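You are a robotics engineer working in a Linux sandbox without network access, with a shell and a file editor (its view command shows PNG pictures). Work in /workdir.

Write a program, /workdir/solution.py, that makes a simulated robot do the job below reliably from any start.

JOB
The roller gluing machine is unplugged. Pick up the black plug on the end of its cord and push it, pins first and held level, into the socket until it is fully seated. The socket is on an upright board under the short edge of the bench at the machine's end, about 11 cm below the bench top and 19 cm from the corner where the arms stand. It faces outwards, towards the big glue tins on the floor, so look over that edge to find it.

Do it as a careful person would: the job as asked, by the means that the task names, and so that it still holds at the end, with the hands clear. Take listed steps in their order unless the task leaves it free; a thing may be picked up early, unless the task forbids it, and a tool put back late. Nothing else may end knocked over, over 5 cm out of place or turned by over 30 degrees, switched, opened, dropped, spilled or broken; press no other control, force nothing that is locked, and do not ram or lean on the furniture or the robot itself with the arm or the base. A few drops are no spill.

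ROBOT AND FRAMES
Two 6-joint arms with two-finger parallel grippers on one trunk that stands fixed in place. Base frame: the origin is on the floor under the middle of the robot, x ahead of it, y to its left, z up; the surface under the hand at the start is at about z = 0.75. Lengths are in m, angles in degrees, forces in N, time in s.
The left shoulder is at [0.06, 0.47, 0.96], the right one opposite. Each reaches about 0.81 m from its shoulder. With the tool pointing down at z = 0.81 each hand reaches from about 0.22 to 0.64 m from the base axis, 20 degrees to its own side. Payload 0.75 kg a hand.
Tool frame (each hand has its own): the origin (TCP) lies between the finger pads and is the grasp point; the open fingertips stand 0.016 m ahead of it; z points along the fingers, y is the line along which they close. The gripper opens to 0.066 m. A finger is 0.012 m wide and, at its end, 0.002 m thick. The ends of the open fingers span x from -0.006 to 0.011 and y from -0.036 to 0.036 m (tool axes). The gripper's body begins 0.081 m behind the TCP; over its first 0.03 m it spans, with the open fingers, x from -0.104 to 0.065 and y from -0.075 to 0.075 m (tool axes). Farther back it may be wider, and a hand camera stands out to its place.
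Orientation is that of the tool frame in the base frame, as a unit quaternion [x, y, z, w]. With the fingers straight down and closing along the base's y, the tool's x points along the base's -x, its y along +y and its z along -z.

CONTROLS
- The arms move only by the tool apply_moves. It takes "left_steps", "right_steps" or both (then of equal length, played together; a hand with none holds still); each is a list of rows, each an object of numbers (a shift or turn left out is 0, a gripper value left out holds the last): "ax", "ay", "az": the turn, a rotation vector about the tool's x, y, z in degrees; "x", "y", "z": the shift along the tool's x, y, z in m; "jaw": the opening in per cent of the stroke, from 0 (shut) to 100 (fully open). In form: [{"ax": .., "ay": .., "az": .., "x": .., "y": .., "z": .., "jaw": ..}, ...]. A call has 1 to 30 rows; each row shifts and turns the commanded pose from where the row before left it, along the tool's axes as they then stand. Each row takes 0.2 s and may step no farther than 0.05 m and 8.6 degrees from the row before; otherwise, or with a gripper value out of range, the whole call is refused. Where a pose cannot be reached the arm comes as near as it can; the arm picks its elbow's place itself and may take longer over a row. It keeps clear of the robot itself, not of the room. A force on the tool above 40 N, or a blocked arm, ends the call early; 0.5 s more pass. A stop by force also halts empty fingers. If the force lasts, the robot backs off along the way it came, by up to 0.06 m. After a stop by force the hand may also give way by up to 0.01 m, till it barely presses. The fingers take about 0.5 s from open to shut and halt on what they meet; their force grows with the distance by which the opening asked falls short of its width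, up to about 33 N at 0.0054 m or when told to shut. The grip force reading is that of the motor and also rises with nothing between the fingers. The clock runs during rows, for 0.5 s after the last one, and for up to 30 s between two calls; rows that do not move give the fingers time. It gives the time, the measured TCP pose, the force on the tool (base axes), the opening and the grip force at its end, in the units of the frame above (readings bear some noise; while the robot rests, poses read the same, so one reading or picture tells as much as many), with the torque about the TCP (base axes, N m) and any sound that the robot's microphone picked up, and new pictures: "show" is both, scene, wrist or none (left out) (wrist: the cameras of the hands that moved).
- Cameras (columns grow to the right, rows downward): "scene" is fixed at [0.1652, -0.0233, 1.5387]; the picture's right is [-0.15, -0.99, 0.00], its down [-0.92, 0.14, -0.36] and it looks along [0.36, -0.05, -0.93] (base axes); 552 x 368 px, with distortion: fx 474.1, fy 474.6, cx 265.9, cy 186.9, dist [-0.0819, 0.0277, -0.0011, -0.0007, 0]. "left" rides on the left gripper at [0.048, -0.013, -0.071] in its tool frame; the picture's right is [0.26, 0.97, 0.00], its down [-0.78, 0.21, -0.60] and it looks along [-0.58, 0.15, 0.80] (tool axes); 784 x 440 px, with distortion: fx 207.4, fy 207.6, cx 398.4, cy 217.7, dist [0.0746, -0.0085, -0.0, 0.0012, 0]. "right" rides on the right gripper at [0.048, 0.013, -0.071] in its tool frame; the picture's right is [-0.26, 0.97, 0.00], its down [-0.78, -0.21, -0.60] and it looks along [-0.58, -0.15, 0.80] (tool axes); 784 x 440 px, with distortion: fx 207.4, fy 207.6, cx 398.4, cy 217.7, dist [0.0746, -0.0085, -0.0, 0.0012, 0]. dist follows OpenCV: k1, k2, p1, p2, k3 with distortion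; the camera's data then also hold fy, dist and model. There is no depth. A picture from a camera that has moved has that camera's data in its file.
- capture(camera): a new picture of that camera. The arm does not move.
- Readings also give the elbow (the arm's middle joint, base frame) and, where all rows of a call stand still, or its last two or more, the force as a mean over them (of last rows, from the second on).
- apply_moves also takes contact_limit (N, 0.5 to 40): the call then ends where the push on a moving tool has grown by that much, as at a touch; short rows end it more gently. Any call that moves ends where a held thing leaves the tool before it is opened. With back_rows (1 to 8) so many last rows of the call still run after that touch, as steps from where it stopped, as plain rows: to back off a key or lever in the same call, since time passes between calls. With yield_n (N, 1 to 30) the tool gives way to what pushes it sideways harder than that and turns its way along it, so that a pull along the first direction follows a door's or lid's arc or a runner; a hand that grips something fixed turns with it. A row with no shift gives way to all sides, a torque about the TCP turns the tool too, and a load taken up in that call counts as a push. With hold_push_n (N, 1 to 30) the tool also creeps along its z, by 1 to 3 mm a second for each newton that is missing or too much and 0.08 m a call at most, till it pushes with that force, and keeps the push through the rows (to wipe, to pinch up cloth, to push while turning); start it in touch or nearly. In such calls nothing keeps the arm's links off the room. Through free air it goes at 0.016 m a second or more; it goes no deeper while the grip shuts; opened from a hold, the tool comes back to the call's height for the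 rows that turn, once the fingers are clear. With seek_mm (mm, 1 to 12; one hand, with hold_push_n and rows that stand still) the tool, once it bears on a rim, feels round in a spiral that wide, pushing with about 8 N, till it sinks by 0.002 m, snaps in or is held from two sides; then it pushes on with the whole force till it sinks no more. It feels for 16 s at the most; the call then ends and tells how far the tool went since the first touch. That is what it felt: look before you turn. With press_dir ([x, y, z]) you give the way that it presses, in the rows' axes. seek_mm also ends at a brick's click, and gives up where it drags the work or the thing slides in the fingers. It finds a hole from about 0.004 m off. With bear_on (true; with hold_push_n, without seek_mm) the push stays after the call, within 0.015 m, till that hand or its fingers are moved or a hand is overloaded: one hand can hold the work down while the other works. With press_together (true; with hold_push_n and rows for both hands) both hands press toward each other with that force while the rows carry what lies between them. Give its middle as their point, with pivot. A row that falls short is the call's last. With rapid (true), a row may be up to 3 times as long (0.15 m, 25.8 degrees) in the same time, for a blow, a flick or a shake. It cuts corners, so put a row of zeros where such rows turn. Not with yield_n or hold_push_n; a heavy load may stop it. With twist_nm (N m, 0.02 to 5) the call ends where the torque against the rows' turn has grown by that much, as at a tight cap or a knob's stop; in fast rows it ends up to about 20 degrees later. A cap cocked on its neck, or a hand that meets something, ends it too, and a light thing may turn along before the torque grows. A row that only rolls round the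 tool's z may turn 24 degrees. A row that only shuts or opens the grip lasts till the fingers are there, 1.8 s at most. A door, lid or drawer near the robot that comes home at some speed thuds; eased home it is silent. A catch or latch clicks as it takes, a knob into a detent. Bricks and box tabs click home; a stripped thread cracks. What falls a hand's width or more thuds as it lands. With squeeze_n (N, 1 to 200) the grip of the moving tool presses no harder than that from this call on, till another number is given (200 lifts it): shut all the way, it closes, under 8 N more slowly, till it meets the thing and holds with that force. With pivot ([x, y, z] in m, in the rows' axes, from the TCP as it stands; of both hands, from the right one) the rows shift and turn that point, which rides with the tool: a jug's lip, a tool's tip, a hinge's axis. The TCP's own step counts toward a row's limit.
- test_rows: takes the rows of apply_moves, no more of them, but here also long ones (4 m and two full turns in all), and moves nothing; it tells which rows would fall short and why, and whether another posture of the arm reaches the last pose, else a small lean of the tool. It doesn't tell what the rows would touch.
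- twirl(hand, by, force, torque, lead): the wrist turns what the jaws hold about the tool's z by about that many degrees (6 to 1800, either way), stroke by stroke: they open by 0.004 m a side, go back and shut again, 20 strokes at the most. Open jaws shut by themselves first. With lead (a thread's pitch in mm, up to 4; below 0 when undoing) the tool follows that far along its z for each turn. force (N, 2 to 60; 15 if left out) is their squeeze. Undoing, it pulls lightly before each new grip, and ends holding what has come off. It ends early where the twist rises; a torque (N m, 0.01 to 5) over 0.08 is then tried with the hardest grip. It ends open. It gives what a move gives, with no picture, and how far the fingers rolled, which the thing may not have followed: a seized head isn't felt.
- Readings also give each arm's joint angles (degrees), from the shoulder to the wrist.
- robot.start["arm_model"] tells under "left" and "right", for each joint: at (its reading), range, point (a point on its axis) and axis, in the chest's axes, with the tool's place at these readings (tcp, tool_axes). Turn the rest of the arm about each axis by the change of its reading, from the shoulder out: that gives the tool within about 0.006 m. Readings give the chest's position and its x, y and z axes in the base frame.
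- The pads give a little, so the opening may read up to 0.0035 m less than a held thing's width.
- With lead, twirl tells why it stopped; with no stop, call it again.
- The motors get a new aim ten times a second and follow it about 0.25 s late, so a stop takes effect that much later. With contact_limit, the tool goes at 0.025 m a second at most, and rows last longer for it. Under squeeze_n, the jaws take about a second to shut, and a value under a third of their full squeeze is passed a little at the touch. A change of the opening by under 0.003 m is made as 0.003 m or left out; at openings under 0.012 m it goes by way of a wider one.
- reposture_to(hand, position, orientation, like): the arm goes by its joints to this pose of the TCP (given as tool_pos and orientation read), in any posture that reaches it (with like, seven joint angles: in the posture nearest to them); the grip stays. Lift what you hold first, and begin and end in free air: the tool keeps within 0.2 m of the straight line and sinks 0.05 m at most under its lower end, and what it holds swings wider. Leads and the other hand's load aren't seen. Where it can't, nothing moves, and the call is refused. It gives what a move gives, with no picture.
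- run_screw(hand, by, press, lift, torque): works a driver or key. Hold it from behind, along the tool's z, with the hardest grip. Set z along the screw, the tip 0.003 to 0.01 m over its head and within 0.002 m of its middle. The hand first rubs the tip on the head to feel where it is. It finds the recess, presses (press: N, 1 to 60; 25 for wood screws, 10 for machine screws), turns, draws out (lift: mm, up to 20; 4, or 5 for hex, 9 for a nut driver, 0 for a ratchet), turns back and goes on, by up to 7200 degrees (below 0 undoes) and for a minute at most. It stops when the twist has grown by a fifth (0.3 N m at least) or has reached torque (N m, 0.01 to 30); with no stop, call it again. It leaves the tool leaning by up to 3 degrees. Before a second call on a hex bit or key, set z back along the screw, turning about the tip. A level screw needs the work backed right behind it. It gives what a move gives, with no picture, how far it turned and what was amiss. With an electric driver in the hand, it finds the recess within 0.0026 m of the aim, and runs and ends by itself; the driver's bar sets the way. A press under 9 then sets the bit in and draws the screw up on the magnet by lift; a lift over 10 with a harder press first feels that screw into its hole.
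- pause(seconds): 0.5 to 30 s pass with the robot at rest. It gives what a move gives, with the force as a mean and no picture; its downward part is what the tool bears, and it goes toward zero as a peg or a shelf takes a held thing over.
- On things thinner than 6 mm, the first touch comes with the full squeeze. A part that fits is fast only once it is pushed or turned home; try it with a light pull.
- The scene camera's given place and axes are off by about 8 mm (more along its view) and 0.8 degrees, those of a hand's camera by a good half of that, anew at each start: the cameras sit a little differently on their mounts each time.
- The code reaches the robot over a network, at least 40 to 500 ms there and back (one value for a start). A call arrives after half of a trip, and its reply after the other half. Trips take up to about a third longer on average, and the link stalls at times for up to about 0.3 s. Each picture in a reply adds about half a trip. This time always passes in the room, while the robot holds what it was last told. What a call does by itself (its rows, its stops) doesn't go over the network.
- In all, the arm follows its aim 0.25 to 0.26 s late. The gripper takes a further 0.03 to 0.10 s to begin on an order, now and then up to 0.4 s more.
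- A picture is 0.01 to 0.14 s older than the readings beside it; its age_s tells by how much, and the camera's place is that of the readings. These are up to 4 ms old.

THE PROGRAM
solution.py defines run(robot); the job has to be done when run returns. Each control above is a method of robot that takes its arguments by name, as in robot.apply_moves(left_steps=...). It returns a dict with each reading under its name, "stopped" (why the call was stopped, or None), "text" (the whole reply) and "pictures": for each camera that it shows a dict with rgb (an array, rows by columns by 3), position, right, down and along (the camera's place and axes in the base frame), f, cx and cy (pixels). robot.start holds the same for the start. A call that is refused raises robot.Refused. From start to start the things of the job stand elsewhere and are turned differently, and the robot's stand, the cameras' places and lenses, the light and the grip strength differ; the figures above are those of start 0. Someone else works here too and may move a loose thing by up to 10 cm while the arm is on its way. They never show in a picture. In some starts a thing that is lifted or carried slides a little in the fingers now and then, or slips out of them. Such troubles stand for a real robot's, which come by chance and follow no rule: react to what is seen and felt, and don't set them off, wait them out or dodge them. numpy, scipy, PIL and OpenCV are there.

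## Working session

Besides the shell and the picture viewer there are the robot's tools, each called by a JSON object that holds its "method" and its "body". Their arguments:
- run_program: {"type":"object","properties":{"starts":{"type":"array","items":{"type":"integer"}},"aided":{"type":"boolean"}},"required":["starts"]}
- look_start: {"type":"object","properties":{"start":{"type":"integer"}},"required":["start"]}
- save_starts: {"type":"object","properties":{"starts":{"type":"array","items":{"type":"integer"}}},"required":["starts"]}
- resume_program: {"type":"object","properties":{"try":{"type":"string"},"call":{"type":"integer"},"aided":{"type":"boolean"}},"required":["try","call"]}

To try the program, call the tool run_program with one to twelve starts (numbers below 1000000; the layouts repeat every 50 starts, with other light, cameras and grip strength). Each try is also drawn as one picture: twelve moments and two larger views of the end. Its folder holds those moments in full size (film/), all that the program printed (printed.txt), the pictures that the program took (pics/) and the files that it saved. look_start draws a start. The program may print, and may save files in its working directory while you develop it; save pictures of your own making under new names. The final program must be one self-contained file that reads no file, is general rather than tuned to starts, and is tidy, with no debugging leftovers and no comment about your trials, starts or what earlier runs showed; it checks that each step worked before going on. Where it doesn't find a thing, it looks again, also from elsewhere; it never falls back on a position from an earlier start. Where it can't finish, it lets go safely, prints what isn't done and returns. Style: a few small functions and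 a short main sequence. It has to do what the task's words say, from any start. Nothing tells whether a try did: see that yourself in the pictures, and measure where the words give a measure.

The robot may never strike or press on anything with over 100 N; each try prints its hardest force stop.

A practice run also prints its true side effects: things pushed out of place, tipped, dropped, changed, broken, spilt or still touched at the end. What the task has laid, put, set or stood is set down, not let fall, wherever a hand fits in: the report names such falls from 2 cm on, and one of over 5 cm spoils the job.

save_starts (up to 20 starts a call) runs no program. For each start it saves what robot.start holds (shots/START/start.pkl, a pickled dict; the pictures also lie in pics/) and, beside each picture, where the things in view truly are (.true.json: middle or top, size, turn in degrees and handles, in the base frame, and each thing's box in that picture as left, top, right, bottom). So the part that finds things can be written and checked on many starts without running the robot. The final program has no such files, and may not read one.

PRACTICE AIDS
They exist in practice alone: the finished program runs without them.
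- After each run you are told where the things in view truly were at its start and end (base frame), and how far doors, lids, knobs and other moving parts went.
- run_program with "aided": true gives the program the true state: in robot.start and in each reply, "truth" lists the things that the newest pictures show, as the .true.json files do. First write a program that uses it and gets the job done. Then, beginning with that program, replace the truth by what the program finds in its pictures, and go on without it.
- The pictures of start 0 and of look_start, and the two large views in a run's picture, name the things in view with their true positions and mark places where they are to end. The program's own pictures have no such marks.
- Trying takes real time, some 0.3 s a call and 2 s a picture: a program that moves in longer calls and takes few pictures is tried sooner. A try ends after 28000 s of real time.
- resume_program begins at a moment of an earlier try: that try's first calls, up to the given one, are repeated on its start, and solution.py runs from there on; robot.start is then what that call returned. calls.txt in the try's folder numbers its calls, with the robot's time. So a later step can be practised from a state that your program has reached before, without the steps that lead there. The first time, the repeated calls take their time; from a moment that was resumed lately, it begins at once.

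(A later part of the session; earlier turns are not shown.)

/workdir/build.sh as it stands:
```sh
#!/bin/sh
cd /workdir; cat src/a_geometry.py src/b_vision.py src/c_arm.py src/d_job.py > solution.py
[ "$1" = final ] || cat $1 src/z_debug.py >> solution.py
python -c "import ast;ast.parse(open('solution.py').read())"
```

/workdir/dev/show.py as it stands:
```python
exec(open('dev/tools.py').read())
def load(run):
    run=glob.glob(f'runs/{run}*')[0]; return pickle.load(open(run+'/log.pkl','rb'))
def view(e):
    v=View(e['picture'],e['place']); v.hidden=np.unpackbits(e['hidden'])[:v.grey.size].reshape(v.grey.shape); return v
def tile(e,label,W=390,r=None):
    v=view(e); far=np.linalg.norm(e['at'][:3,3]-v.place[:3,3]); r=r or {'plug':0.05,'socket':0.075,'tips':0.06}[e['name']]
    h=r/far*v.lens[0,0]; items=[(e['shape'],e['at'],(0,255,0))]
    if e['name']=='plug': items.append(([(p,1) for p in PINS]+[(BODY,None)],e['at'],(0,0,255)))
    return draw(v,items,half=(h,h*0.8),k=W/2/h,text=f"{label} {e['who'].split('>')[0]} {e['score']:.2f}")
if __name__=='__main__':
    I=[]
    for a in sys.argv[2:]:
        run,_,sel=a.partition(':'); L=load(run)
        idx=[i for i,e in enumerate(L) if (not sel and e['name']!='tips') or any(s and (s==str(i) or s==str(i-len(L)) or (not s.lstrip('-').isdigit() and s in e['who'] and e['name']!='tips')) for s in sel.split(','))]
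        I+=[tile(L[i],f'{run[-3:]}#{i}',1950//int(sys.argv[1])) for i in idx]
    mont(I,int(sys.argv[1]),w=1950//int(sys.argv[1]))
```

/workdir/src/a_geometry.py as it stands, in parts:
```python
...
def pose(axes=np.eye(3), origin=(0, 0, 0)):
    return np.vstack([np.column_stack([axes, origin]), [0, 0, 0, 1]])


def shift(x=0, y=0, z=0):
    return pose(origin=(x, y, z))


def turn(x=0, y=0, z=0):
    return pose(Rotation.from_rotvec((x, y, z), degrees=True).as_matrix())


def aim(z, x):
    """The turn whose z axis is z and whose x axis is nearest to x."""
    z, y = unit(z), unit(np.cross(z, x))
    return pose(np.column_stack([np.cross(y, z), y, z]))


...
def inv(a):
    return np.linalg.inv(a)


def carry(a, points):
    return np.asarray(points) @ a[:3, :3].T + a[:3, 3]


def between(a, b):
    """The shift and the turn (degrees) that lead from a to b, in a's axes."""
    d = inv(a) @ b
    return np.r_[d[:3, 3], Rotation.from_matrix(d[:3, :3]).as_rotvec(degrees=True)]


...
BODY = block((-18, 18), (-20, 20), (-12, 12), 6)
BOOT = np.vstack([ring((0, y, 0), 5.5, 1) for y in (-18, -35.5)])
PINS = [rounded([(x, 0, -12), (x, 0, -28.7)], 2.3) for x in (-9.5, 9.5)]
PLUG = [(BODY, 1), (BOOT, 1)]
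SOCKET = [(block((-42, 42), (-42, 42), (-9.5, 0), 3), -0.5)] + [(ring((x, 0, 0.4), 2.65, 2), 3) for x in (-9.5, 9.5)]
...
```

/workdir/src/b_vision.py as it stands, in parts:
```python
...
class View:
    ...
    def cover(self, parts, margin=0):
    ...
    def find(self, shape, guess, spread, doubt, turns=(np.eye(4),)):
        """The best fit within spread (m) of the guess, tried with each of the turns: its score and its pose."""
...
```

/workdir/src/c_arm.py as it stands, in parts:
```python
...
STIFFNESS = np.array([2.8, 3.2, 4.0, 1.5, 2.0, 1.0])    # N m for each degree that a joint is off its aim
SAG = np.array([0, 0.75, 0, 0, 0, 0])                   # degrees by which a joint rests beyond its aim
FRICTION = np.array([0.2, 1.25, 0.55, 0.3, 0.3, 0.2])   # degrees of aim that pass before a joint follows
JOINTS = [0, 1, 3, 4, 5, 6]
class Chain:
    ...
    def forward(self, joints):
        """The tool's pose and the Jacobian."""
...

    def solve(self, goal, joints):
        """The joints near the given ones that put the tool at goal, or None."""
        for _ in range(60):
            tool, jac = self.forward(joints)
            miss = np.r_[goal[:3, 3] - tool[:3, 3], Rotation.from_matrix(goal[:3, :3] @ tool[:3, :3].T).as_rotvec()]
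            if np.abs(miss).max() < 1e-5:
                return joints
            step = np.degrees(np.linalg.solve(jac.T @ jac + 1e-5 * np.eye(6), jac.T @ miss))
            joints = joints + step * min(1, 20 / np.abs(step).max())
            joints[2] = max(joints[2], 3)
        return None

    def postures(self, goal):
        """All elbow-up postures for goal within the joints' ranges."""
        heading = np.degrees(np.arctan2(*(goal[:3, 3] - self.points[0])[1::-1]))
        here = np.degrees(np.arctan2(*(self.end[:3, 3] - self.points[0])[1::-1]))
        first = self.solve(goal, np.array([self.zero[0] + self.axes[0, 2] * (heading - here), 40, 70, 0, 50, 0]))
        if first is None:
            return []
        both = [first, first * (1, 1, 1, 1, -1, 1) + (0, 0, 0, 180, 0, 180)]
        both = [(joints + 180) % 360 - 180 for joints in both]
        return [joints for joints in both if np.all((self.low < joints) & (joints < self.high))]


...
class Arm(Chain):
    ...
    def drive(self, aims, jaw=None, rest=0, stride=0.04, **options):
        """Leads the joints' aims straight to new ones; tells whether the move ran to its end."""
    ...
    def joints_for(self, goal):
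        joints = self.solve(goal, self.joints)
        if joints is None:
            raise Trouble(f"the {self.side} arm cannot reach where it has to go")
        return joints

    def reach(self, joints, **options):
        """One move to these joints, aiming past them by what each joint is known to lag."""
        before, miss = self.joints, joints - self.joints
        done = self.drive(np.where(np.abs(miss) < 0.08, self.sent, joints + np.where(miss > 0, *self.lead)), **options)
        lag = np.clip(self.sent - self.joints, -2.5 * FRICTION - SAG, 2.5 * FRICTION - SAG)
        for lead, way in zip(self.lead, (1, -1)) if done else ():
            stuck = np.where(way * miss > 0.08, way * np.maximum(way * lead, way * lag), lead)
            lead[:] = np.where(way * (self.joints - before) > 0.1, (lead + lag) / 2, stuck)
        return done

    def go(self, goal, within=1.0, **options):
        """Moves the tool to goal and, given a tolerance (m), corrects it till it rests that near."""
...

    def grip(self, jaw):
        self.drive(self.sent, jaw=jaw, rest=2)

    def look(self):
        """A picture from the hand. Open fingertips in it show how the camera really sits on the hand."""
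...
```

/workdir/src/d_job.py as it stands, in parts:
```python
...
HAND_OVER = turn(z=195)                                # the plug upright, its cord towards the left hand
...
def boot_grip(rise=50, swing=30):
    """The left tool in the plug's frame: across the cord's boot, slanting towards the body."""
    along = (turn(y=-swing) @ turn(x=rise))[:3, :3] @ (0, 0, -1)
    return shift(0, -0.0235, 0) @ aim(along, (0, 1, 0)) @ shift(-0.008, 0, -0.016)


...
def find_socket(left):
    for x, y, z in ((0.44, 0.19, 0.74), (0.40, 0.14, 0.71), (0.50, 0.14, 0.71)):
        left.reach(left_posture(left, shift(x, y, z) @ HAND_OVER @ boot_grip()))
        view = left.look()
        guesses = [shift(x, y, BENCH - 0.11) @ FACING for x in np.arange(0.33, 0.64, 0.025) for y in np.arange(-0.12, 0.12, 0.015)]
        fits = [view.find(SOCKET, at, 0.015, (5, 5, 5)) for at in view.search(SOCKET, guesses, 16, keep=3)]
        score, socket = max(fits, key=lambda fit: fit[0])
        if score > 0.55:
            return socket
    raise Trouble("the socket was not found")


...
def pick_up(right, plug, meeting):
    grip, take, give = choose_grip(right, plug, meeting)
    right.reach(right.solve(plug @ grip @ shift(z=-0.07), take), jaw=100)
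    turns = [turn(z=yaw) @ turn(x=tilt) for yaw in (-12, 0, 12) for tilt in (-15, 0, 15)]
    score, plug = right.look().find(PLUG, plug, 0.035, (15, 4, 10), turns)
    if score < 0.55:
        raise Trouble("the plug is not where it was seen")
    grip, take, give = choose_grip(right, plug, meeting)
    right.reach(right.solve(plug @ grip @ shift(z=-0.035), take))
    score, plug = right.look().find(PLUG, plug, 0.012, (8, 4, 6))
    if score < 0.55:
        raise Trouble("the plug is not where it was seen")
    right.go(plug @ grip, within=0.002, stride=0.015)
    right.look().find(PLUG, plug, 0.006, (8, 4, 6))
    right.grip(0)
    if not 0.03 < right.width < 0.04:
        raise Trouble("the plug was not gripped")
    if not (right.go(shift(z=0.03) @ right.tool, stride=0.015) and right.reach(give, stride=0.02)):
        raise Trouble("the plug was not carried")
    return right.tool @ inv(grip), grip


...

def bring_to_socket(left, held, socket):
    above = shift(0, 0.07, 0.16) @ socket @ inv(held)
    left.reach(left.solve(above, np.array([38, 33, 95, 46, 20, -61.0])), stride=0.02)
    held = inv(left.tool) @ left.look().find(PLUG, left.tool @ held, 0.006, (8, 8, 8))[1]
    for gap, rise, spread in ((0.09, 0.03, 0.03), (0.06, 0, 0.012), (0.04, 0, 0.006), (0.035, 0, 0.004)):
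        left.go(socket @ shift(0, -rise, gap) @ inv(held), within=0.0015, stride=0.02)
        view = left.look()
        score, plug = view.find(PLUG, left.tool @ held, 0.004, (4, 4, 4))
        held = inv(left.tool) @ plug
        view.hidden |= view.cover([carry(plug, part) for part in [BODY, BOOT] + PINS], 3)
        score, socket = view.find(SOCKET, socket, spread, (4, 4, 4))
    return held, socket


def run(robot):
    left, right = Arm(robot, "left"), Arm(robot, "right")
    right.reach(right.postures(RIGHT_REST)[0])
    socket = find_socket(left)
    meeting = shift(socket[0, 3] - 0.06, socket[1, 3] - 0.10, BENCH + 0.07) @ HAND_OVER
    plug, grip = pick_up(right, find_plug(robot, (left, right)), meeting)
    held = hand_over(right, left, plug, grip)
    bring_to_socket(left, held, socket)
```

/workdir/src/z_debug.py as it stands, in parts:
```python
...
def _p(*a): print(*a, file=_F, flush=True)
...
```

{"method": "run_program", "body": {"starts": [9,0], "aided": true}}

```text
start 9: the program ran to its end; ended at 8 s after 4 calls; force stops 0; side effects: none; picture: runs/020_start9/film.png
truly, at the start (base frame, m): roller gluing machine plug middle [0.523, -0.135, 0.771], turned -85.0 degrees; socket middle [0.53, -0.052, 0.64], turned -180.0 degrees; wooden mallet middle [0.795, -0.366, 0.804], turned 151.0 degrees
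truly, at the end (base frame, m): roller gluing machine plug middle [0.523, -0.135, 0.771], turned -85.0 degrees; socket middle [0.53, -0.052, 0.64], turned -180.0 degrees; roller gluing machine cord middle [0.634, -0.053, 0.658]; red tin cap middle [0.393, 0.327, 0.359], turned 93.0 degrees; white work tray middle [0.665, -0.435, 0.765], turned 90.0 degrees; wooden mallet middle [0.795, -0.366, 0.804], turned 151.0 degrees; batch card middle [0.652, -0.62, 0.759], turned 99.0 degrees; glued block of batch cards middle [0.648, -0.625, 0.755], turned 92.0 degrees
 jaw=100)
    ~~~~~~~~~~~^^^^^^^^^^^^^^^^^^^^^^^^^^^^^^^^^^^^^^^^^^^^^^^^^^^^^^^^^^
  File "solution.py", line 349, in reach
    before, miss = self.joints, joints - self.joints
                                ~~~~~~~^~~~~~~~~~~~~
TypeError: unsupported operand type(s) for -: 'NoneType' and 'float'

start 0: the program ran to its end; ended at 77 s after 46 calls; force stops 0; side effects: gluer plug is still touched; gluer cord is still touched; picture: runs/020_start0/film.png
truly, at the start (base frame, m): roller gluing machine plug middle [0.467, -0.085, 0.77], turned -4.0 degrees; socket middle [0.53, -0.002, 0.64], turned -180.0 degrees; wooden mallet middle [0.795, -0.316, 0.804], turned 151.0 degrees
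truly, at the end (base frame, m): roller gluing machine plug middle [0.531, 0.036, 0.641], turned 1.0 degrees; socket middle [0.53, -0.002, 0.64], turned -180.0 degrees; roller gluing machine cord middle [0.729, 0.002, 0.571]; tangle of rubber bands middle [0.715, -0.12, 0.769], turned 105.0 degrees; tangle of rubber bands middle [0.773, -0.105, 0.769], turned 105.0 degrees; tangle of rubber bands middle [0.737, -0.203, 0.769], turned 105.0 degrees; rubber band tin middle [0.766, -0.194, 0.769], turned 105.0 degrees; tangle of rubber bands middle [0.795, -0.187, 0.769], turned 105.0 degrees; wooden mallet middle [0.795, -0.316, 0.804], turned 151.0 degrees; tangle of rubber bands middle [0.759, -0.284, 0.769], turned 105.0 degrees; batch card middle [0.652, -0.57, 0.759], turned 99.0 degrees; white work tray middle [0.665, -0.385, 0.765], turned 90.0 degrees; glued block of batch cards middle [0.648, -0.575, 0.755], turned 92.0 degrees; leather strip middle [0.877, -0.185, 0.751], turned 116.0 degrees; leather strip middle [0.868, -0.202, 0.751], turned 110.0 degrees; tangle of rubber bands middle [0.817, -0.269, 0.769], turned 105.0 degrees
```

```bash
cd /workdir; cat runs/020_start0/debug.txt | cut -c1-230; python dev/show.py 5 020_start0
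```

```text
  c1 reach right p[ 329.6 -448.5 1002.6] q[  4.  -16.3 118.3   0.7  77.    3.9] lag[ 0.  -1.1  0.2 -0.7  0.2  0.1] w66.1 F[12.   1.4  3.4] 
  c2 find_socket>reach left p[431.5 227.  746. ] q[ 11.1  47.3 104.8  75.8  59.7  69.7] lag[-0.4  0.5  0.7 -0.4 -0.9  0.4] w66.1 F[ 3.9 -0.5  4.2] 
c3 t8 #0 find_socket>look tips 0.69 at [429.7 227.3 740.5] [ 105.1   30.4 -129.5] d [-3.  -1.   2.7  0.1 -0.  -0.1] (0.2s) 
c3 t8 #1 find_socket socket 0.86 at [514.9  11.6 621.8] [-41.1 -86.4 -39.7] d [  0.7   8.5 -11.6   2.8   1.3  -2.4] (0.1s) 
c3 t8 #2 find_socket socket 0.85 at [514.8  13.3 623.1] [-46.3 -86.7 -45. ] d [  1.6  14.2 -19.8   2.3   1.3  -2.4] (0.1s) 
c3 t8 #3 find_socket socket 0.84 at [514.8  14.  623.6] [-49.6 -86.8 -48.4] d [ -4.3  20.4 -25.6   2.1   1.2  -2.4] (0.1s) 
c4 t8 #4 find_plug plug 0.74 at [472.5 -89.  774.9] [ 0.7 26.8 -0.6] d [ 2.5  5.  -0.1 26.8 -0.4  0.5] (0.1s) T[467. -85. 770.] y-4.0 t21
c4 t8 #5 find_plug plug 0.35 at [ 169.9 -463.8  779.7] [ 0.8 -0.1  0. ] d [ 1.9 -7.8  4.7 -0.1  0.   0.8] (0.1s) T[467. -85. 770.] y-4.0 t21
c4 t8 #6 find_plug plug 0.27 at [ 168.9 -389.   777.5] [ 1.3 32.8 -0.9] d [ 0.9 -5.   2.5 32.8 -0.5  1. ] (0.1s) T[467. -85. 770.] y-4.0 t21
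c4 t8 #7 find_plug plug 0.20 at [ 166.8 -268.7  779. ] [-0.2 -0.1 -0.1] d [  0.8 -10.7   4.   -0.1  -0.1  -0.2] (0.1s) T[467. -85. 770.] y-4.0 t21
  c5 pick_up>reach right p[472.5 -95.8 857.7] q[ 40.6  43.9  61.3   4.8  70.3 128.3] lag[ 0.1  0.3  0.1  0.2 -0.7  0.3] w66.1 F[-14.5 -13.    1.1] {'jaw': 100}
c6 t14 #8 pick_up>look tips 0.86 at [471.5 -93.9 845.5] [ -89.2    0.5 -173.4] d [-0.6 -1.4 12.1  0.2 -0.  -0.3] (0.3s) 
c6 t14 #9 pick_up plug 0.85 at [460.5 -97.7 777.3] [-10.4  20.2   5.9] d [-12.   -6.5   6.1  -6.1   2.  -10.5] (0.8s) T[467. -85. 770.] y-4.0 t21
  c7 pick_up>reach right p[466.4 -95.7 824.9] q[ 41.1  51.9  52.5   4.4  79.  138.5] lag[ 0.2  0.3  0.1 -0.2  0.1  0.3] w66.1 F[-19.  -16.2   1.3] 
c8 t17 #10 pick_up>look tips 0.85 at [463.8 -95.7 812.7] [ -98.3   -5.7 -179.9] d [-0.6 -1.4 12.1  0.2 -0.  -0.3] (0.3s) 
c8 t17 #11 pick_up plug 0.86 at [463.5 -98.5 779.5] [-10.1  19.7   6.1] d [ 2.9  0.5  2.4 -0.5  0.3  0.3] (0.1s) T[467. -85. 770.] y-4.0 t21
  c9 pick_up>go>reach right p[466.3 -95.5 794.1] q[ 41.2  54.4  53.6   4.3  75.4 138.3] lag[ 0.1  0.8  0.2 -0.1 -0.1 -0.4] w66.1 F[3.7 2.2 5.6] {'stride': 0.015}
  c10 pick_up>go>reach right p[464.2 -96.3 789.6] q[ 41.2  55.   53.4   4.3  75.8 138.1] lag[ 0.   0.4  0.   0.1 -0.  -0.4] w66.1 F[-18.6 -16.8   1.8] {'stride': 0.015}
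c11 t21 #12 pick_up>look tips 0.88 at [461.7 -96.1 777.6] [-97.8  -6.2 179.5] d [-0.1 -1.2 12.1  0.1 -0.  -0.3] (0.3s) 
c11 t21 #13 pick_up plug 0.84 at [466.8 -99.2 780.1] [-10.6  20.2   6.1] d [ 3.3  0.1  1.   0.5 -0.2 -0.4] (0.1s) T[467. -85. 770.] y-4.0 t21
  c12 pick_up>grip right p[463.9 -96.2 789.7] q[ 41.2  55.1  53.2   4.4  76.  137.7] lag[ 0.   0.3  0.2 -0.  -0.2 -0. ] w35.5 F[-15.3 -13.5   2.1] {'jaw': 0, 'rest': 2}
  c13 pick_up>go>reach right p[462.2 -97.4 812.2] q[ 41.2  53.8  51.4   4.5  80.3 138.4] lag[ 0.1 -2.7  0.6 -0.1 -0.5 -0.1] w35.5 F[ 2.7  1.9 -9.1] {'stride': 0.015}
  c14 pick_up>reach right p[457.3 -95.2 831.2] q[ 36.7  41.9  72.5  21.4  60.  -78. ] lag[-0.  -2.2  0.8  0.3 -0.9 -0.8] w35.3 F[19.7 15.2 -6.5] {'stride': 0.02}
  c15 hand_over>reach left p[456.1   8.5 863. ] q[ 35.3  45.5  75.4  69.6  52.1 111.4] lag[ 0.2 -2.1 -0.5 -0.5 -0.3  0.5] w66.1 F[ 1.3 -0.6 -7.7] 
c16 t34 #14 hand_over>look tips 0.78 at [455.1   7.7 859.1] [ 105.    30.  -129.8] d [-2.9 -1.1  2.5  0.1 -0.  -0.1] (0.3s) 
c16 t34 #15 hand_over plug 0.71 at [446.8 -87.1 803.7] [-160.2    0.3    2.5] d [  7.9  -3.9 -17.4   0.    2.8   5. ] (0.6s) T[454. -84. 811.] y-159.0 t7
  c17 hand_over>go>reach left p[433.8 -26.6 820.7] q[ 41.3  48.4  78.6  77.7  40.3 105.1] lag[ 0.2  0.6  0.3  0.2 -0.5  0.3] w30.1 F[ 2.3 -1.1  4.4] {'jaw': 45}
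c18 t38 #16 hand_over plug 0.71 at [444.3 -85.4 809.4] [-159.5    1.9    7.7] d [ 1.6 -2.5  5.7  1.6  5.2  0.8] (0.1s) T[454. -84. 811.] y-159.0 t7
  c19 hand_over>go>reach left p[432.5 -47.2 814.3] q[ 44.2  49.7  77.4  80.8  34.3 100.8] lag[ 0.2  0.6 -0.1  1.  -0.6 -0.9] w30.1 F[-9.6 11.8  6.1] {'stride': 0.01}
  c20 hand_over>go>reach left p[431.5 -46.2 811. ] q[44.3 49.7 78.1 82.6 33.8 99. ] lag[ 0.1  0.6  0.1 -0.4 -0.1  0.6] w30.1 F[ 3.1 -1.3  3.6] {'stride': 0.01}
c21 t41 #17 hand_over plug 0.74 at [443.5 -85.3 811.3] [-158.8    3.1   10.2] d [ 0.5 -0.3  2.   1.1  2.5  0.9] (0.1s) T[454. -84. 811.] y-159.0 t7
  c22 hand_over>grip left p[430.  -46.8 810.3] q[44.5 49.7 78.3 82.7 33.7 98.9] lag[-0.   0.6  0.  -0.5 -0.   0.7] w9.7 F[-5.6  4.7  5.6] {'jaw': 0, 'rest': 2}
c23 t44 #18 hand_over plug 0.80 at [443.9 -85.5 810.7] [-159.7    4.9   10.8] d [-0.2  0.3 -0.7  1.9  0.6 -0.6] (0.1s) T[454. -84. 811.] y-159.0 t8
  c24 hand_over>grip right p[458.6 -95.3 832. ] q[ 36.6  41.7  72.8  21.5  59.4 -78.5] lag[ 0.  -2.   0.5  0.2 -0.3 -0.2] w66.1 F[18.1 13.3 -5. ] {'jaw': 100, 'rest': 2}
  c25 hand_over>go>reach right p[ 463.  -115.9  888.5] q[ 34.5  35.4  72.7  20.4  65.7 -77.9] lag[-0.1 -1.8 -0.4 -0.2  0.4  0. ] w66.1 F[ 0.3  0.7 -8.1] 
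  c26 hand_over>reach right p[ 328.7 -448.8 1003.5] q[  3.9 -16.5 118.3   0.8  77.2   3.3] lag[ 0.2 -0.9  0.2 -0.9  0.4  0.9] w66.1 F[12.9  0.5  0.3] 
c27 t51 #19 hand_over plug 0.87 at [443.3 -85.1 807.5] [-160.     4.7    9.7] d [ 1.1 -0.9 -3.  -0.1 -1.1 -0.3] (0.1s) T[454. -83. 808.] y-159.0 t7
  c28 bring_to_socket>reach left p[513.4  82.1 822.5] q[ 35.8  38.9  88.9  48.8  19.1 -65.6] lag[-0.3 -2.3  0.7 -0.7 -0.5 -0.3] w9.5 F[ 14.3 -10.5 -10.6] {'stride': 0.02}
c29 t58 #20 bring_to_socket plug 0.86 at [516.4  77.2 781.2] [-131.3  -86.7 -133.5] d [ 0.9  0.1 -3.2 -4.6 -3.3 -0.3] (0.1s) T[520.  70. 783.] y5.0 t96
  c30 bring_to_socket>go>reach left p[512.7 100.3 698.9] q[ 34.6  54.2  85.7  69.4  14.7 -93.4] lag[-0.4  0.7 -0.3  0.4 -0.3 -0.9] w9.5 F[-10.8   6.5   8.7] {'stride': 0.02}
  c31 bring_to_socket>go>reach left p[512.6 100.  698.2] q[ 34.5  54.3  85.5  69.6  15.1 -93.5] lag[-0.4  0.6 -0.1  0.5  0.  -0.9] w9.5 F[-7.8  3.6  8.1] {'stride': 0.02}
c32 t62 #21 bring_to_socket plug 0.86 at [515.   98.1 656.2] [-45.9 -87.1 -45.6] d [-0.   0.2 -0.4 -0.4 -1.  -0. ] (0.1s) T[520.  88. 660.] y2.0 t92
c32 t62 #22 bring_to_socket socket 0.88 at [523.1  10.6 633.1] [-44.6 -85.6 -42.7] d [  8.6 -10.9  -0.3   0.4   0.6  -0.7] (0.2s) 
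  c33 bring_to_socket>go>reach left p[519.3  71.6 676.3] q[ 36.7  60.6  75.9  55.7  15.9 -79.3] lag[ 0.2  0.5 -0.2 -0.5 -0.3 -0. ] w9.5 F[-11.3   8.    9. ] {'stride': 0.02}
  c34 bring_to_socket>go>reach left p[521.   69.9 676.8] q[ 36.8  60.9  75.2  53.7  15.9 -78.5] lag[ 0.  -2.5  0.5  1.5 -0.9 -1.6] w9.5 F[ 0.9 -0.1 -9.9] {'stride': 0.02}
  c35 bring_to_socket>go>reach left p[524.7  70.9 681. ] q[ 36.7  60.4  75.6  54.9  15.  -78.9] lag[-0.4 -2.4  0.8  1.1 -0.4 -1.3] w9.5 F[ 13.1  -8.6 -15.9] {'stride': 0.02}
  c36 bring_to_socket>go>reach left p[522.8  72.1 679.4] q[ 36.5  60.4  76.1  57.5  15.4 -81.2] lag[-0.2 -0.9  0.5 -1.2 -0.1  0.9] w9.5 F[ 6.3 -5.2 -5.9] {'stride': 0.02}
  c37 bring_to_socket>go>reach left p[521.5  70.6 679.6] q[ 36.7  60.4  76.1  57.3  15.5 -81.2] lag[ 0.1 -0.7 -0.  -1.5 -0.1  1.3] w9.5 F[-1.4  1.2 -1.6] {'stride': 0.02}
c38 t69 #23 bring_to_socket plug 0.84 at [524.6  69.3 637.9] [-48.2 -85.7 -46.4] d [-0.  -0.1  0.1  0.2 -0.1 -0.2] (0.1s) T[528.  61. 640.] y1.0 t91
c38 t69 #24 bring_to_socket socket 0.84 at [524.1   8.6 636.1] [-53.1 -85.8 -51.2] d [ 1.2 -3.1 -1.7 -0.6 -0.  -0.3] (0.1s) 
  c39 bring_to_socket>go>reach left p[525.2  46.3 692.2] q[ 38.6  61.   71.8  49.1  15.7 -70.9] lag[-0.1  0.5 -0.2  0.8  0.1 -1.2] w9.5 F[-12.    8.3  10.2] {'stride': 0.02}
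  c40 bring_to_socket>go>reach left p[523.9  48.2 686.1] q[ 38.5  61.7  71.7  49.8  15.9 -71.8] lag[-0.4  0.5 -0.2  0.4  0.  -0.9] w9.5 F[-12.2   6.9   9.4] {'stride': 0.02}
  c41 bring_to_socket>go>reach left p[522.9  48.8 683.5] q[ 38.5  61.9  71.6  49.5  16.1 -71.5] lag[-0.4  0.6 -0.   0.9 -0.2 -1.4] w9.5 F[-13.3   7.7   8.2] {'stride': 0.02}
  c42 bring_to_socket>go>reach left p[523.7  49.7 680.8] q[ 38.2  62.4  71.4  51.1  16.2 -72.9] lag[-0.1  0.3  0.2 -0.  -0.9 -0.3] w9.5 F[-10.    7.1   8.5] {'stride': 0.02}
  c43 bring_to_socket>go>reach left p[522.7  49.7 679.3] q[ 38.6  62.4  71.7  50.1  15.3 -71.7] lag[-0.2  0.3  0.5  0.7 -0.2 -1.3] w9.5 F[ 3.4 -1.5  2.6] {'stride': 0.02}
c44 t75 #25 bring_to_socket plug 0.82 at [525.8  47.9 637.4] [-59.2 -85.8 -58.6] d [-0.   0.1 -0.  -0.3 -0.5 -0.3] (0.1s) T[529.  41. 639.] y2.0 t91
c44 t75 #26 bring_to_socket socket 0.84 at [525.1   7.8 637.9] [-60.1 -85.9 -58. ] d [ 1.1 -1.7 -0.7 -0.5  0.2 -0.2] (0.1s) 
  c45 bring_to_socket>go>reach left p[524.5  45.1 681.3] q[ 38.5  62.8  70.3  49.8  16.4 -71.7] lag[-0.1  0.4 -0.2 -0.7  0.2  0.4] w9.5 F[-12.5   9.    9.4] {'stride': 0.02}
c46 t77 #27 bring_to_socket plug 0.85 at [527.7  43.1 639.6] [-69.7 -86.1 -67.9] d [-0.1 -0.1  0.1 -0.3  0.4  0.1] (0.1s) T[531.  36. 641.] y1.0 t91
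c46 t77 #28 bring_to_socket socket 0.82 at [525.3   7.6 637.4] [-54.4 -85.7 -52.7] d [ 0.2  0.4 -0.2  0.5 -0.4  0.1] (0.0s) 
```

View /tmp/a.png

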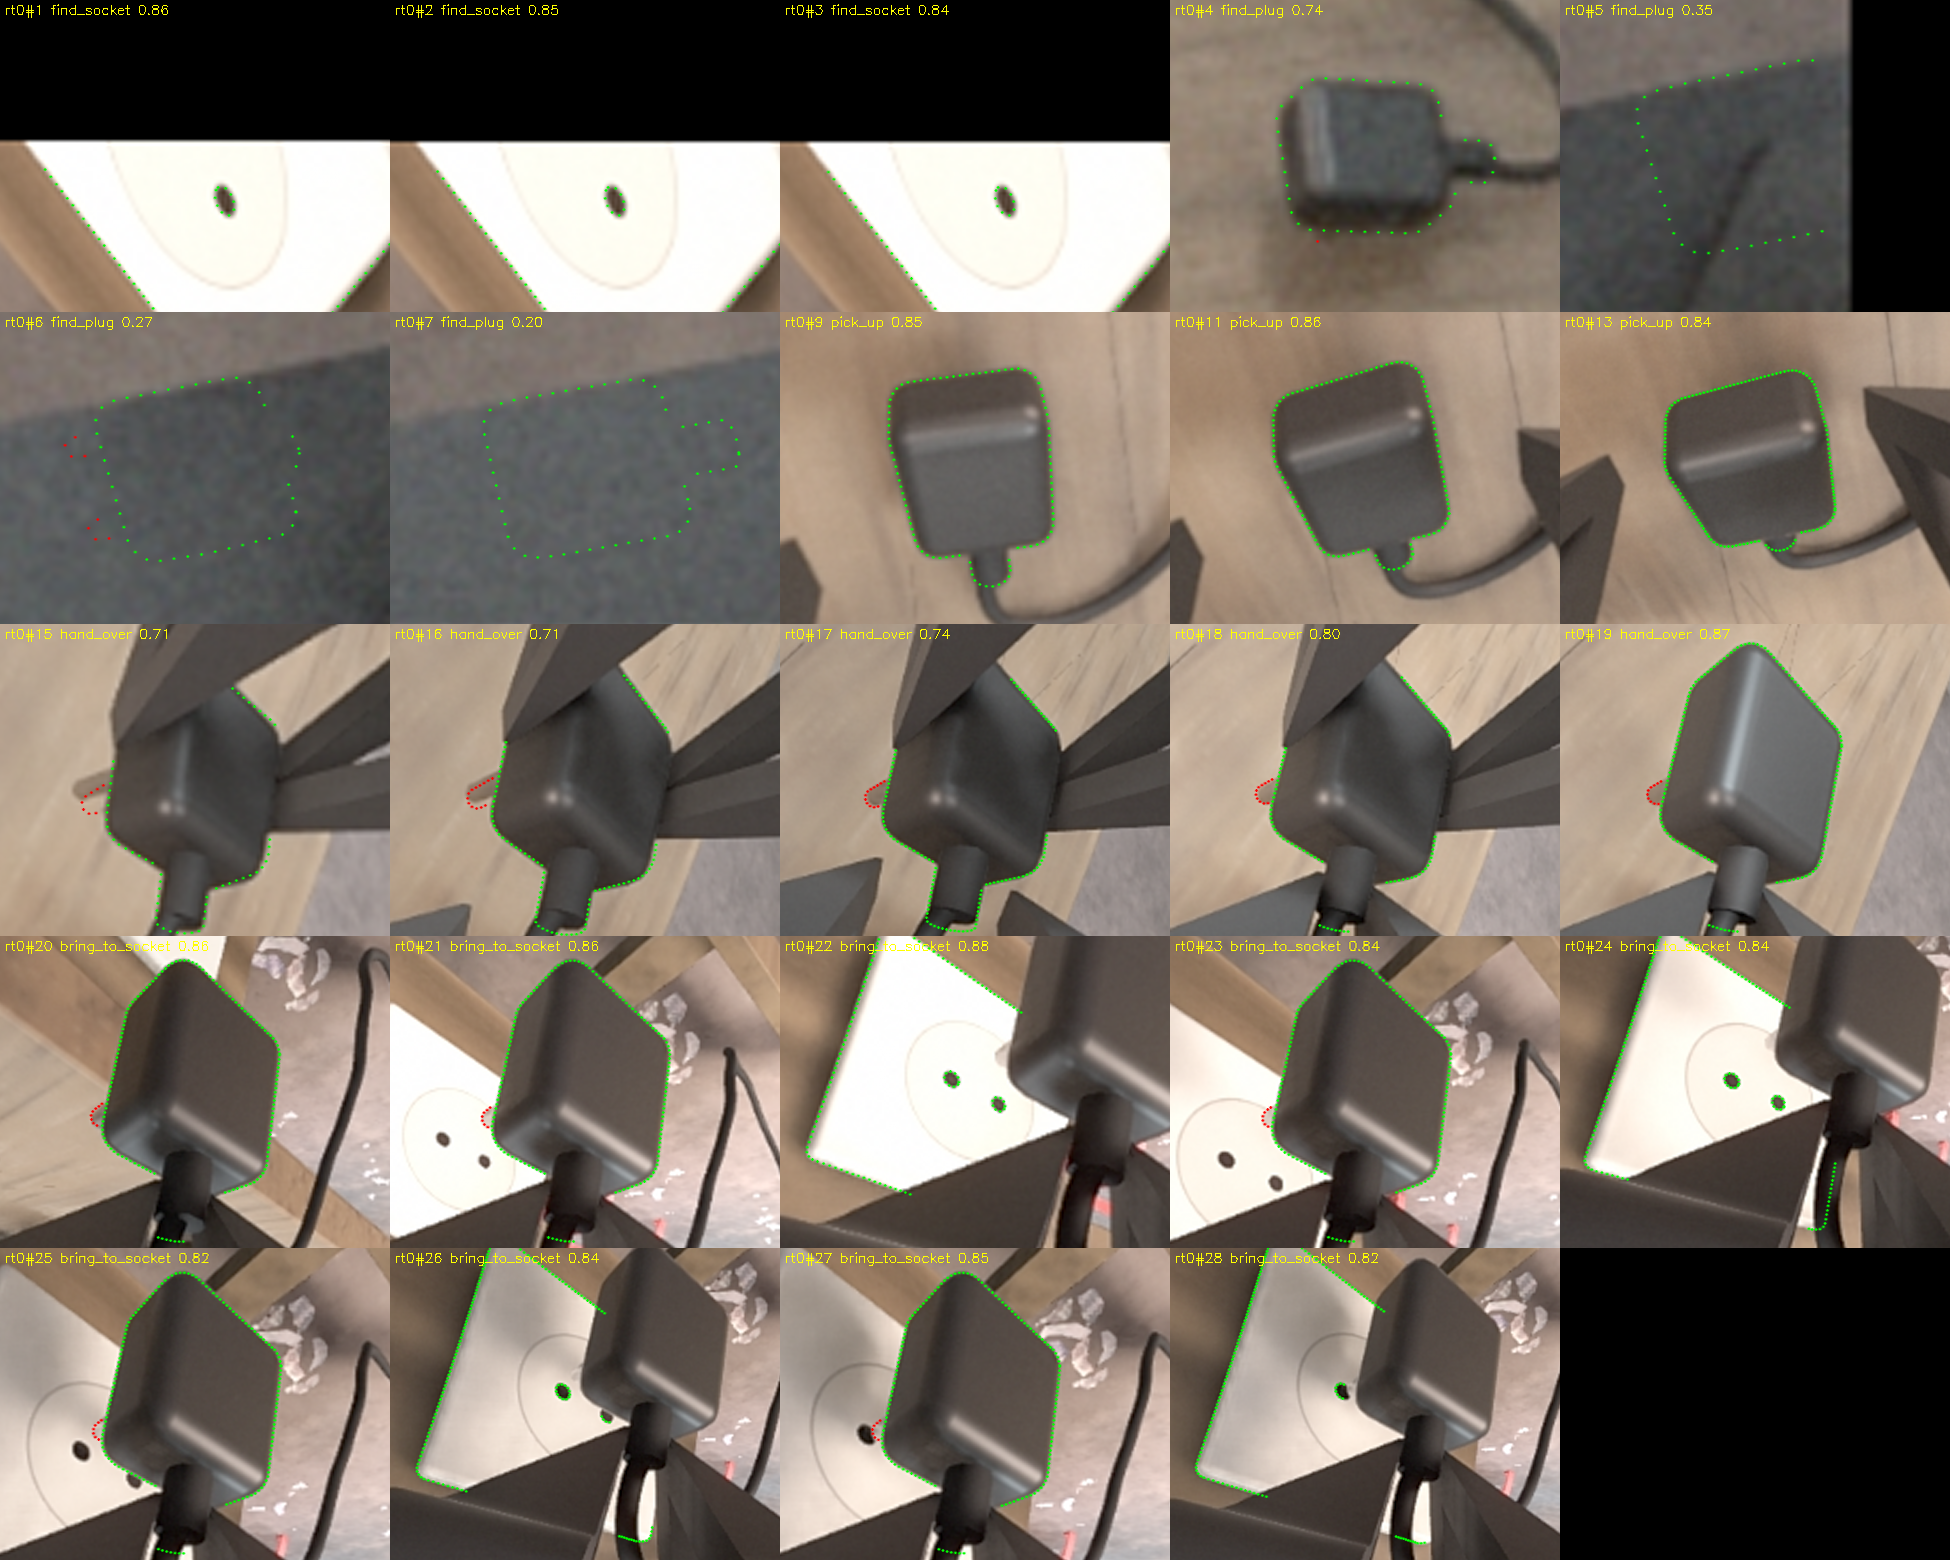

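View /workdir/runs/020_start0/film.png

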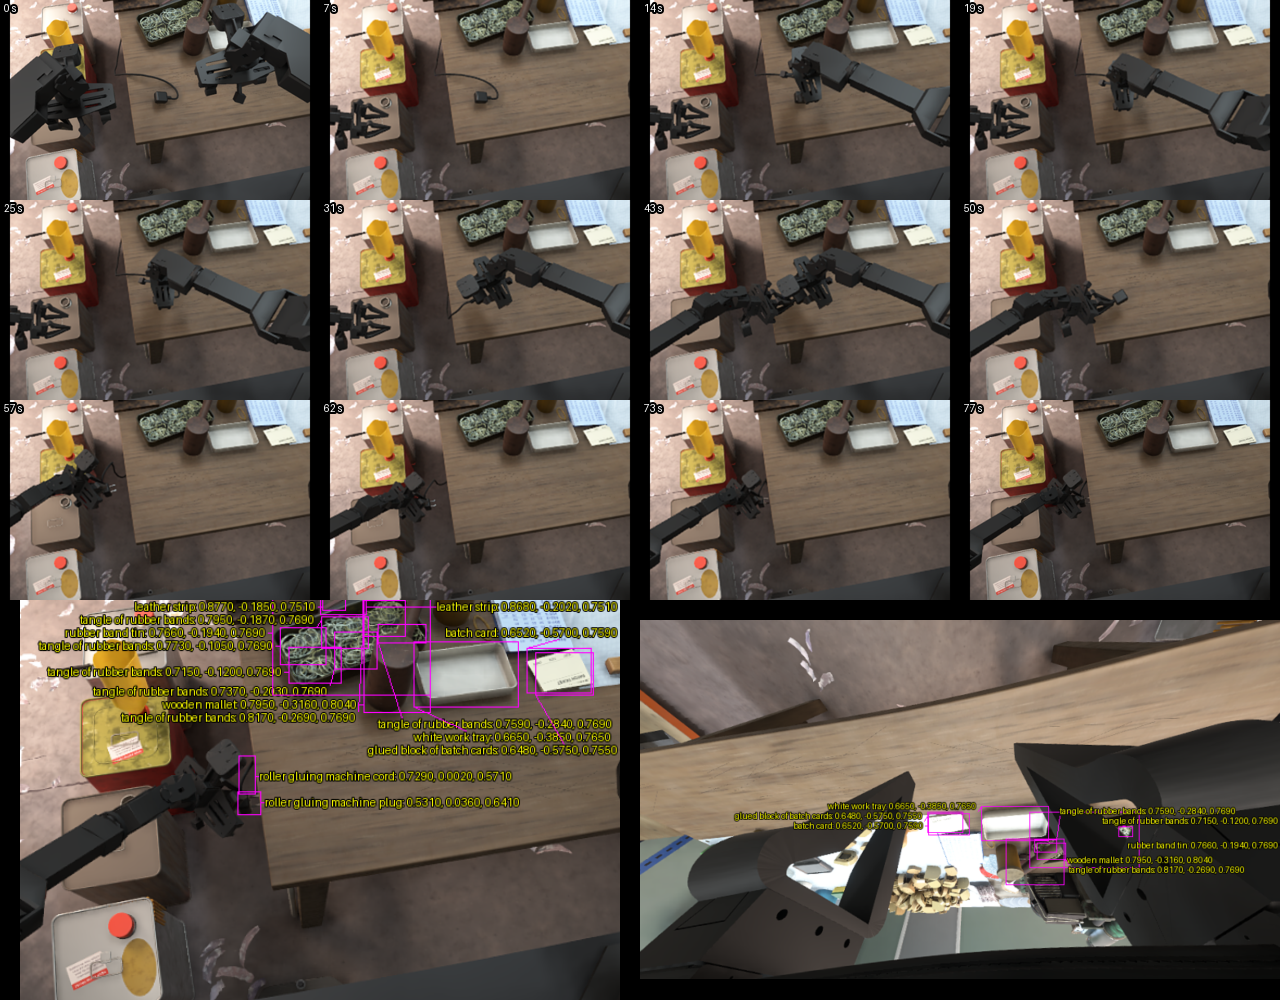

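```bash
cd /workdir; python - <<'E'
s=open('src/c_arm.py').read()
s=s.replace("SAG = np.array([0, 0.75, 0, 0, 0, 0])  ","SAG = np.array([0.1, 0.9, -0.15, 0, 0.25, 0])  ").replace("FRICTION = np.array([0.2, 1.25, 0.55, 0.3, 0.3, 0.2])","FRICTION = np.array([0.25, 1.35, 0.35, 0.35, 0.4, 0.3])")
a=s.index("        lag = np.clip("); b=s.index("        return done")
s=s[:a]+'''        lag = np.clip(self.sent - self.joints, -2 * FRICTION - SAG, 2 * FRICTION - SAG)
        for lead, way in zip(self.lead, (1, -1)) if done else ():
            learnt = np.where(way * (self.joints - before) > 0.1, (lead + lag) / 2, way * np.maximum(way * lead, way * lag))
            lead[:] = np.where(way * miss > 0.08, learnt, lead)
'''+s[b:]
s=s.replace('''    def grip(self, jaw):''','''    def press(self, goal, force, **options):
        """Aims the joints so that the tool, held up near goal, pushes with the force (N, base axes)."""
        joints = self.joints_for(goal)
        torques = self.forward(joints)[1][:3].T @ force
        return self.drive(joints - SAG + torques / STIFFNESS, rest=2, **options)

    def grip(self, jaw):''')
open('src/c_arm.py','w').write(s)
s=open('src/d_job.py').read()
a=s.index("def bring_to_socket")
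s=s[:a]+'''def bring_to_socket(left, held, socket):
    above = shift(0, 0.07, 0.16) @ socket @ inv(held)
    left.reach(left.solve(above, np.array([38, 33, 95, 46, 20, -61.0])), stride=0.02)
    held = inv(left.tool) @ left.look().find(PLUG, left.tool @ held, 0.006, (8, 8, 8))[1]
    left.go(socket @ shift(0, -0.04, 0.09) @ inv(held), stride=0.02)
    plug, socket = sight(left, left.tool @ held, socket, 0.004, 0.03)
    for rise, gap in ((0.015, 0.06), (0.005, 0.045)):
        held = inv(left.tool) @ plug
        left.go(socket @ shift(0, -rise, gap) @ inv(held), stride=0.01)
        plug, socket = sight(left, left.tool @ held, socket, 0.004, 0.01)
    return plug, socket


def sight(left, plug, socket, plug_spread=0.004, socket_spread=0.004):
    view = left.look()
    score, plug = view.find(PLUG, plug, plug_spread, (4, 4, 4))
    view.hidden |= view.cover([carry(plug, part) for part in [BODY, BOOT] + PINS], 3)
    score, socket = view.find(SOCKET, socket, socket_spread, (3, 3, 3))
    return plug, socket


def pin_tips(plug, socket):
    return carry(inv(socket) @ plug, (0, 0, -0.031))


def start_pins(left, plug, socket):
    for _ in range(14):
        tips, held = pin_tips(plug, socket), inv(left.tool) @ plug
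        _p('   tips', tips * 1000, between(socket, plug)[3:])
        if tips[2] < -0.010:
            break
        off = np.linalg.norm(tips[:2])
        gap = max(0.003, tips[2] - 0.006) if tips[2] > 0.005 or (off > 0.0013 and tips[2] > -0.002) else tips[2] - 0.004
        left.go(socket @ shift(z=0.031 + gap) @ inv(held), stride=0.01)
        plug, socket = sight(left, left.tool @ held, socket)
    return plug, socket


def press_home(left, plug, socket):
    left.grip(45)
    plug, socket = sight(left, plug, socket)
    _p('   tips', pin_tips(plug, socket) * 1000, between(socket, plug)[3:])
    left.go(shift(-0.015, 0.035, 0.005) @ left.tool, stride=0.01)
    left.grip(0)
    poke = turn(y=-30) @ turn(x=50) @ aim((0, 0, -1), (0, 1, 0))
    poke = pose(boot_grip()[:3, :3]) @ shift(0.002, 0, -0.016)
    for gap in (0.012, 0.004):
        plug, socket = sight(left, plug, socket, 0.008, 0.008)
        _p('   tips', pin_tips(plug, socket) * 1000, between(socket, plug)[3:])
        back = carry(inv(socket) @ plug, (0, 0, 0.012))[2]
        left.go(socket @ shift(z=back + gap) @ poke, within=0.002, stride=0.01)
    for force in (5, 5, 8, 12, 16, 20, 25, 30, 35):
        depth = (inv(socket) @ left.tool @ inv(poke))[2, 3]
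        done = left.press(socket @ shift(z=depth - 0.001) @ poke, -force * socket[:3, 2])
        heard = left.reply.get("heard")
        plug, socket = sight(left, plug, socket)
        _p('   tips', force, pin_tips(plug, socket) * 1000, between(socket, plug)[3:], 'finger', (inv(socket) @ left.tool @ inv(poke))[:3, 3] * 1000)
        if heard or not done:
            break
    left.go(shift(-0.01, 0.04, 0.02) @ left.tool, stride=0.01)
    plug, socket = sight(left, plug, socket, 0.008, 0.008)
    _p('   tips', pin_tips(plug, socket) * 1000, between(socket, plug)[3:])


'''+s[s.index("def run(robot)"):]
s=s.replace("    bring_to_socket(left, held, socket)\n","    plug, socket = start_pins(left, *bring_to_socket(left, held, socket))\n    press_home(left, plug, socket)\n")
s=s.replace("((0.44, 0.19, 0.74), (0.40, 0.14, 0.71), (0.50, 0.14, 0.71))","((0.46, 0.13, 0.75), (0.40, 0.13, 0.71), (0.52, 0.13, 0.71))").replace("shift(x, y, z) @ HAND_OVER @ boot_grip()))","shift(x, y, z) @ turn(x=-15) @ HAND_OVER @ boot_grip()))")
s=s.replace("""    right.reach(right.solve(plug @ grip @ shift(z=-0.07), take), jaw=100)""","""    right.reach(right.solve(plug @ grip @ shift(z=-0.07), take), jaw=100)""")
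open('src/d_job.py','w').write(s)
s=open('src/c_arm.py').read()
a=s.index("    def solve(self"); b=s.index("    def postures(")
print(s[a:b])
E
./build.sh; grep -v "^  c" runs/020_start9/debug.txt | head -9 | cut -c1-200
```

```text
    def solve(self, goal, joints):
        """The joints near the given ones that put the tool at goal, or None."""
        for _ in range(60):
            tool, jac = self.forward(joints)
            miss = np.r_[goal[:3, 3] - tool[:3, 3], Rotation.from_matrix(goal[:3, :3] @ tool[:3, :3].T).as_rotvec()]
            if np.abs(miss).max() < 1e-5:
                return joints
            step = np.degrees(np.linalg.solve(jac.T @ jac + 1e-5 * np.eye(6), jac.T @ miss))
            joints = joints + step * min(1, 20 / np.abs(step).max())
            joints[2] = max(joints[2], 3)
        return None


c3 t7 #0 find_socket>look tips 0.66 at [426.7 227.1 751.9] [ 104.9   30.6 -129.3] d [ 3.   4.6 -4.4 -0.1 -0.   0.1] (0.3s) 
c3 t7 #1 find_socket socket 0.67 at [489.8 -72.4 635.3] [-91.4 -87.7 -89.9] d [ 1.6  0.2  0.3 -0.   1.5 -2.3] (0.1s) 
c3 t7 #2 find_socket socket 0.66 at [491.4 -51.9 648.2] [-92.8 -87.8 -91.2] d [ 4.3 -7.8  8.1 -0.1  1.6 -2.2] (0.1s) 
c3 t7 #3 find_socket socket 0.67 at [488.1 -93.8 621.8] [-90.3 -87.8 -88.9] d [-0.2  7.9 -8.9  0.   1.5 -2.2] (0.1s) 
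c4 t7 #4 find_plug plug 0.74 at [ 524.4 -131.8  771.5] [-84.9   4.3  -0.3] d [  4.4   0.2  -3.5   3.3  -3.4 -84.8] (0.1s) T[ 523. -135.  771.] y-85.0 t6
Traceback (most recent call last):
  File "solution.py", line 564, in run
    try: _run(_Spy(robot))
         ~~~~^^^^^^^^^^^^^
```

{"method": "run_program", "body": {"starts": [0], "aided": true}}

```text
start 0: the program ran to its end; ended at 137 s after 91 calls; force stops 3, the hardest at 51 N; side effects: gluer plug is still touched; picture: runs/021_start0/film.png
truly, at the start (base frame, m): roller gluing machine plug middle [0.467, -0.085, 0.77], turned -4.0 degrees; socket middle [0.53, -0.002, 0.64], turned -180.0 degrees; wooden mallet middle [0.795, -0.316, 0.804], turned 151.0 degrees
truly, at the end (base frame, m): roller gluing machine plug middle [0.53, 0.016, 0.64], turned 2.0 degrees; socket middle [0.53, -0.002, 0.64], turned -180.0 degrees; roller gluing machine cord middle [0.731, 0.003, 0.569]; tangle of rubber bands middle [0.715, -0.12, 0.769], turned 105.0 degrees; tangle of rubber bands middle [0.773, -0.105, 0.769], turned 105.0 degrees; tangle of rubber bands middle [0.737, -0.203, 0.769], turned 105.0 degrees; rubber band tin middle [0.766, -0.194, 0.769], turned 105.0 degrees; tangle of rubber bands middle [0.795, -0.187, 0.769], turned 105.0 degrees; wooden mallet middle [0.795, -0.316, 0.804], turned 151.0 degrees; batch card middle [0.652, -0.57, 0.759], turned 99.0 degrees; white work tray middle [0.665, -0.385, 0.765], turned 90.0 degrees; glued block of batch cards middle [0.648, -0.575, 0.755], turned 92.0 degrees; tangle of rubber bands middle [0.759, -0.284, 0.769], turned 105.0 degrees; leather strip middle [0.877, -0.185, 0.751], turned 116.0 degrees; leather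 strip middle [0.868, -0.202, 0.751], turned 110.0 degrees; tangle of rubber bands middle [0.817, -0.269, 0.769], turned 105.0 degrees
```

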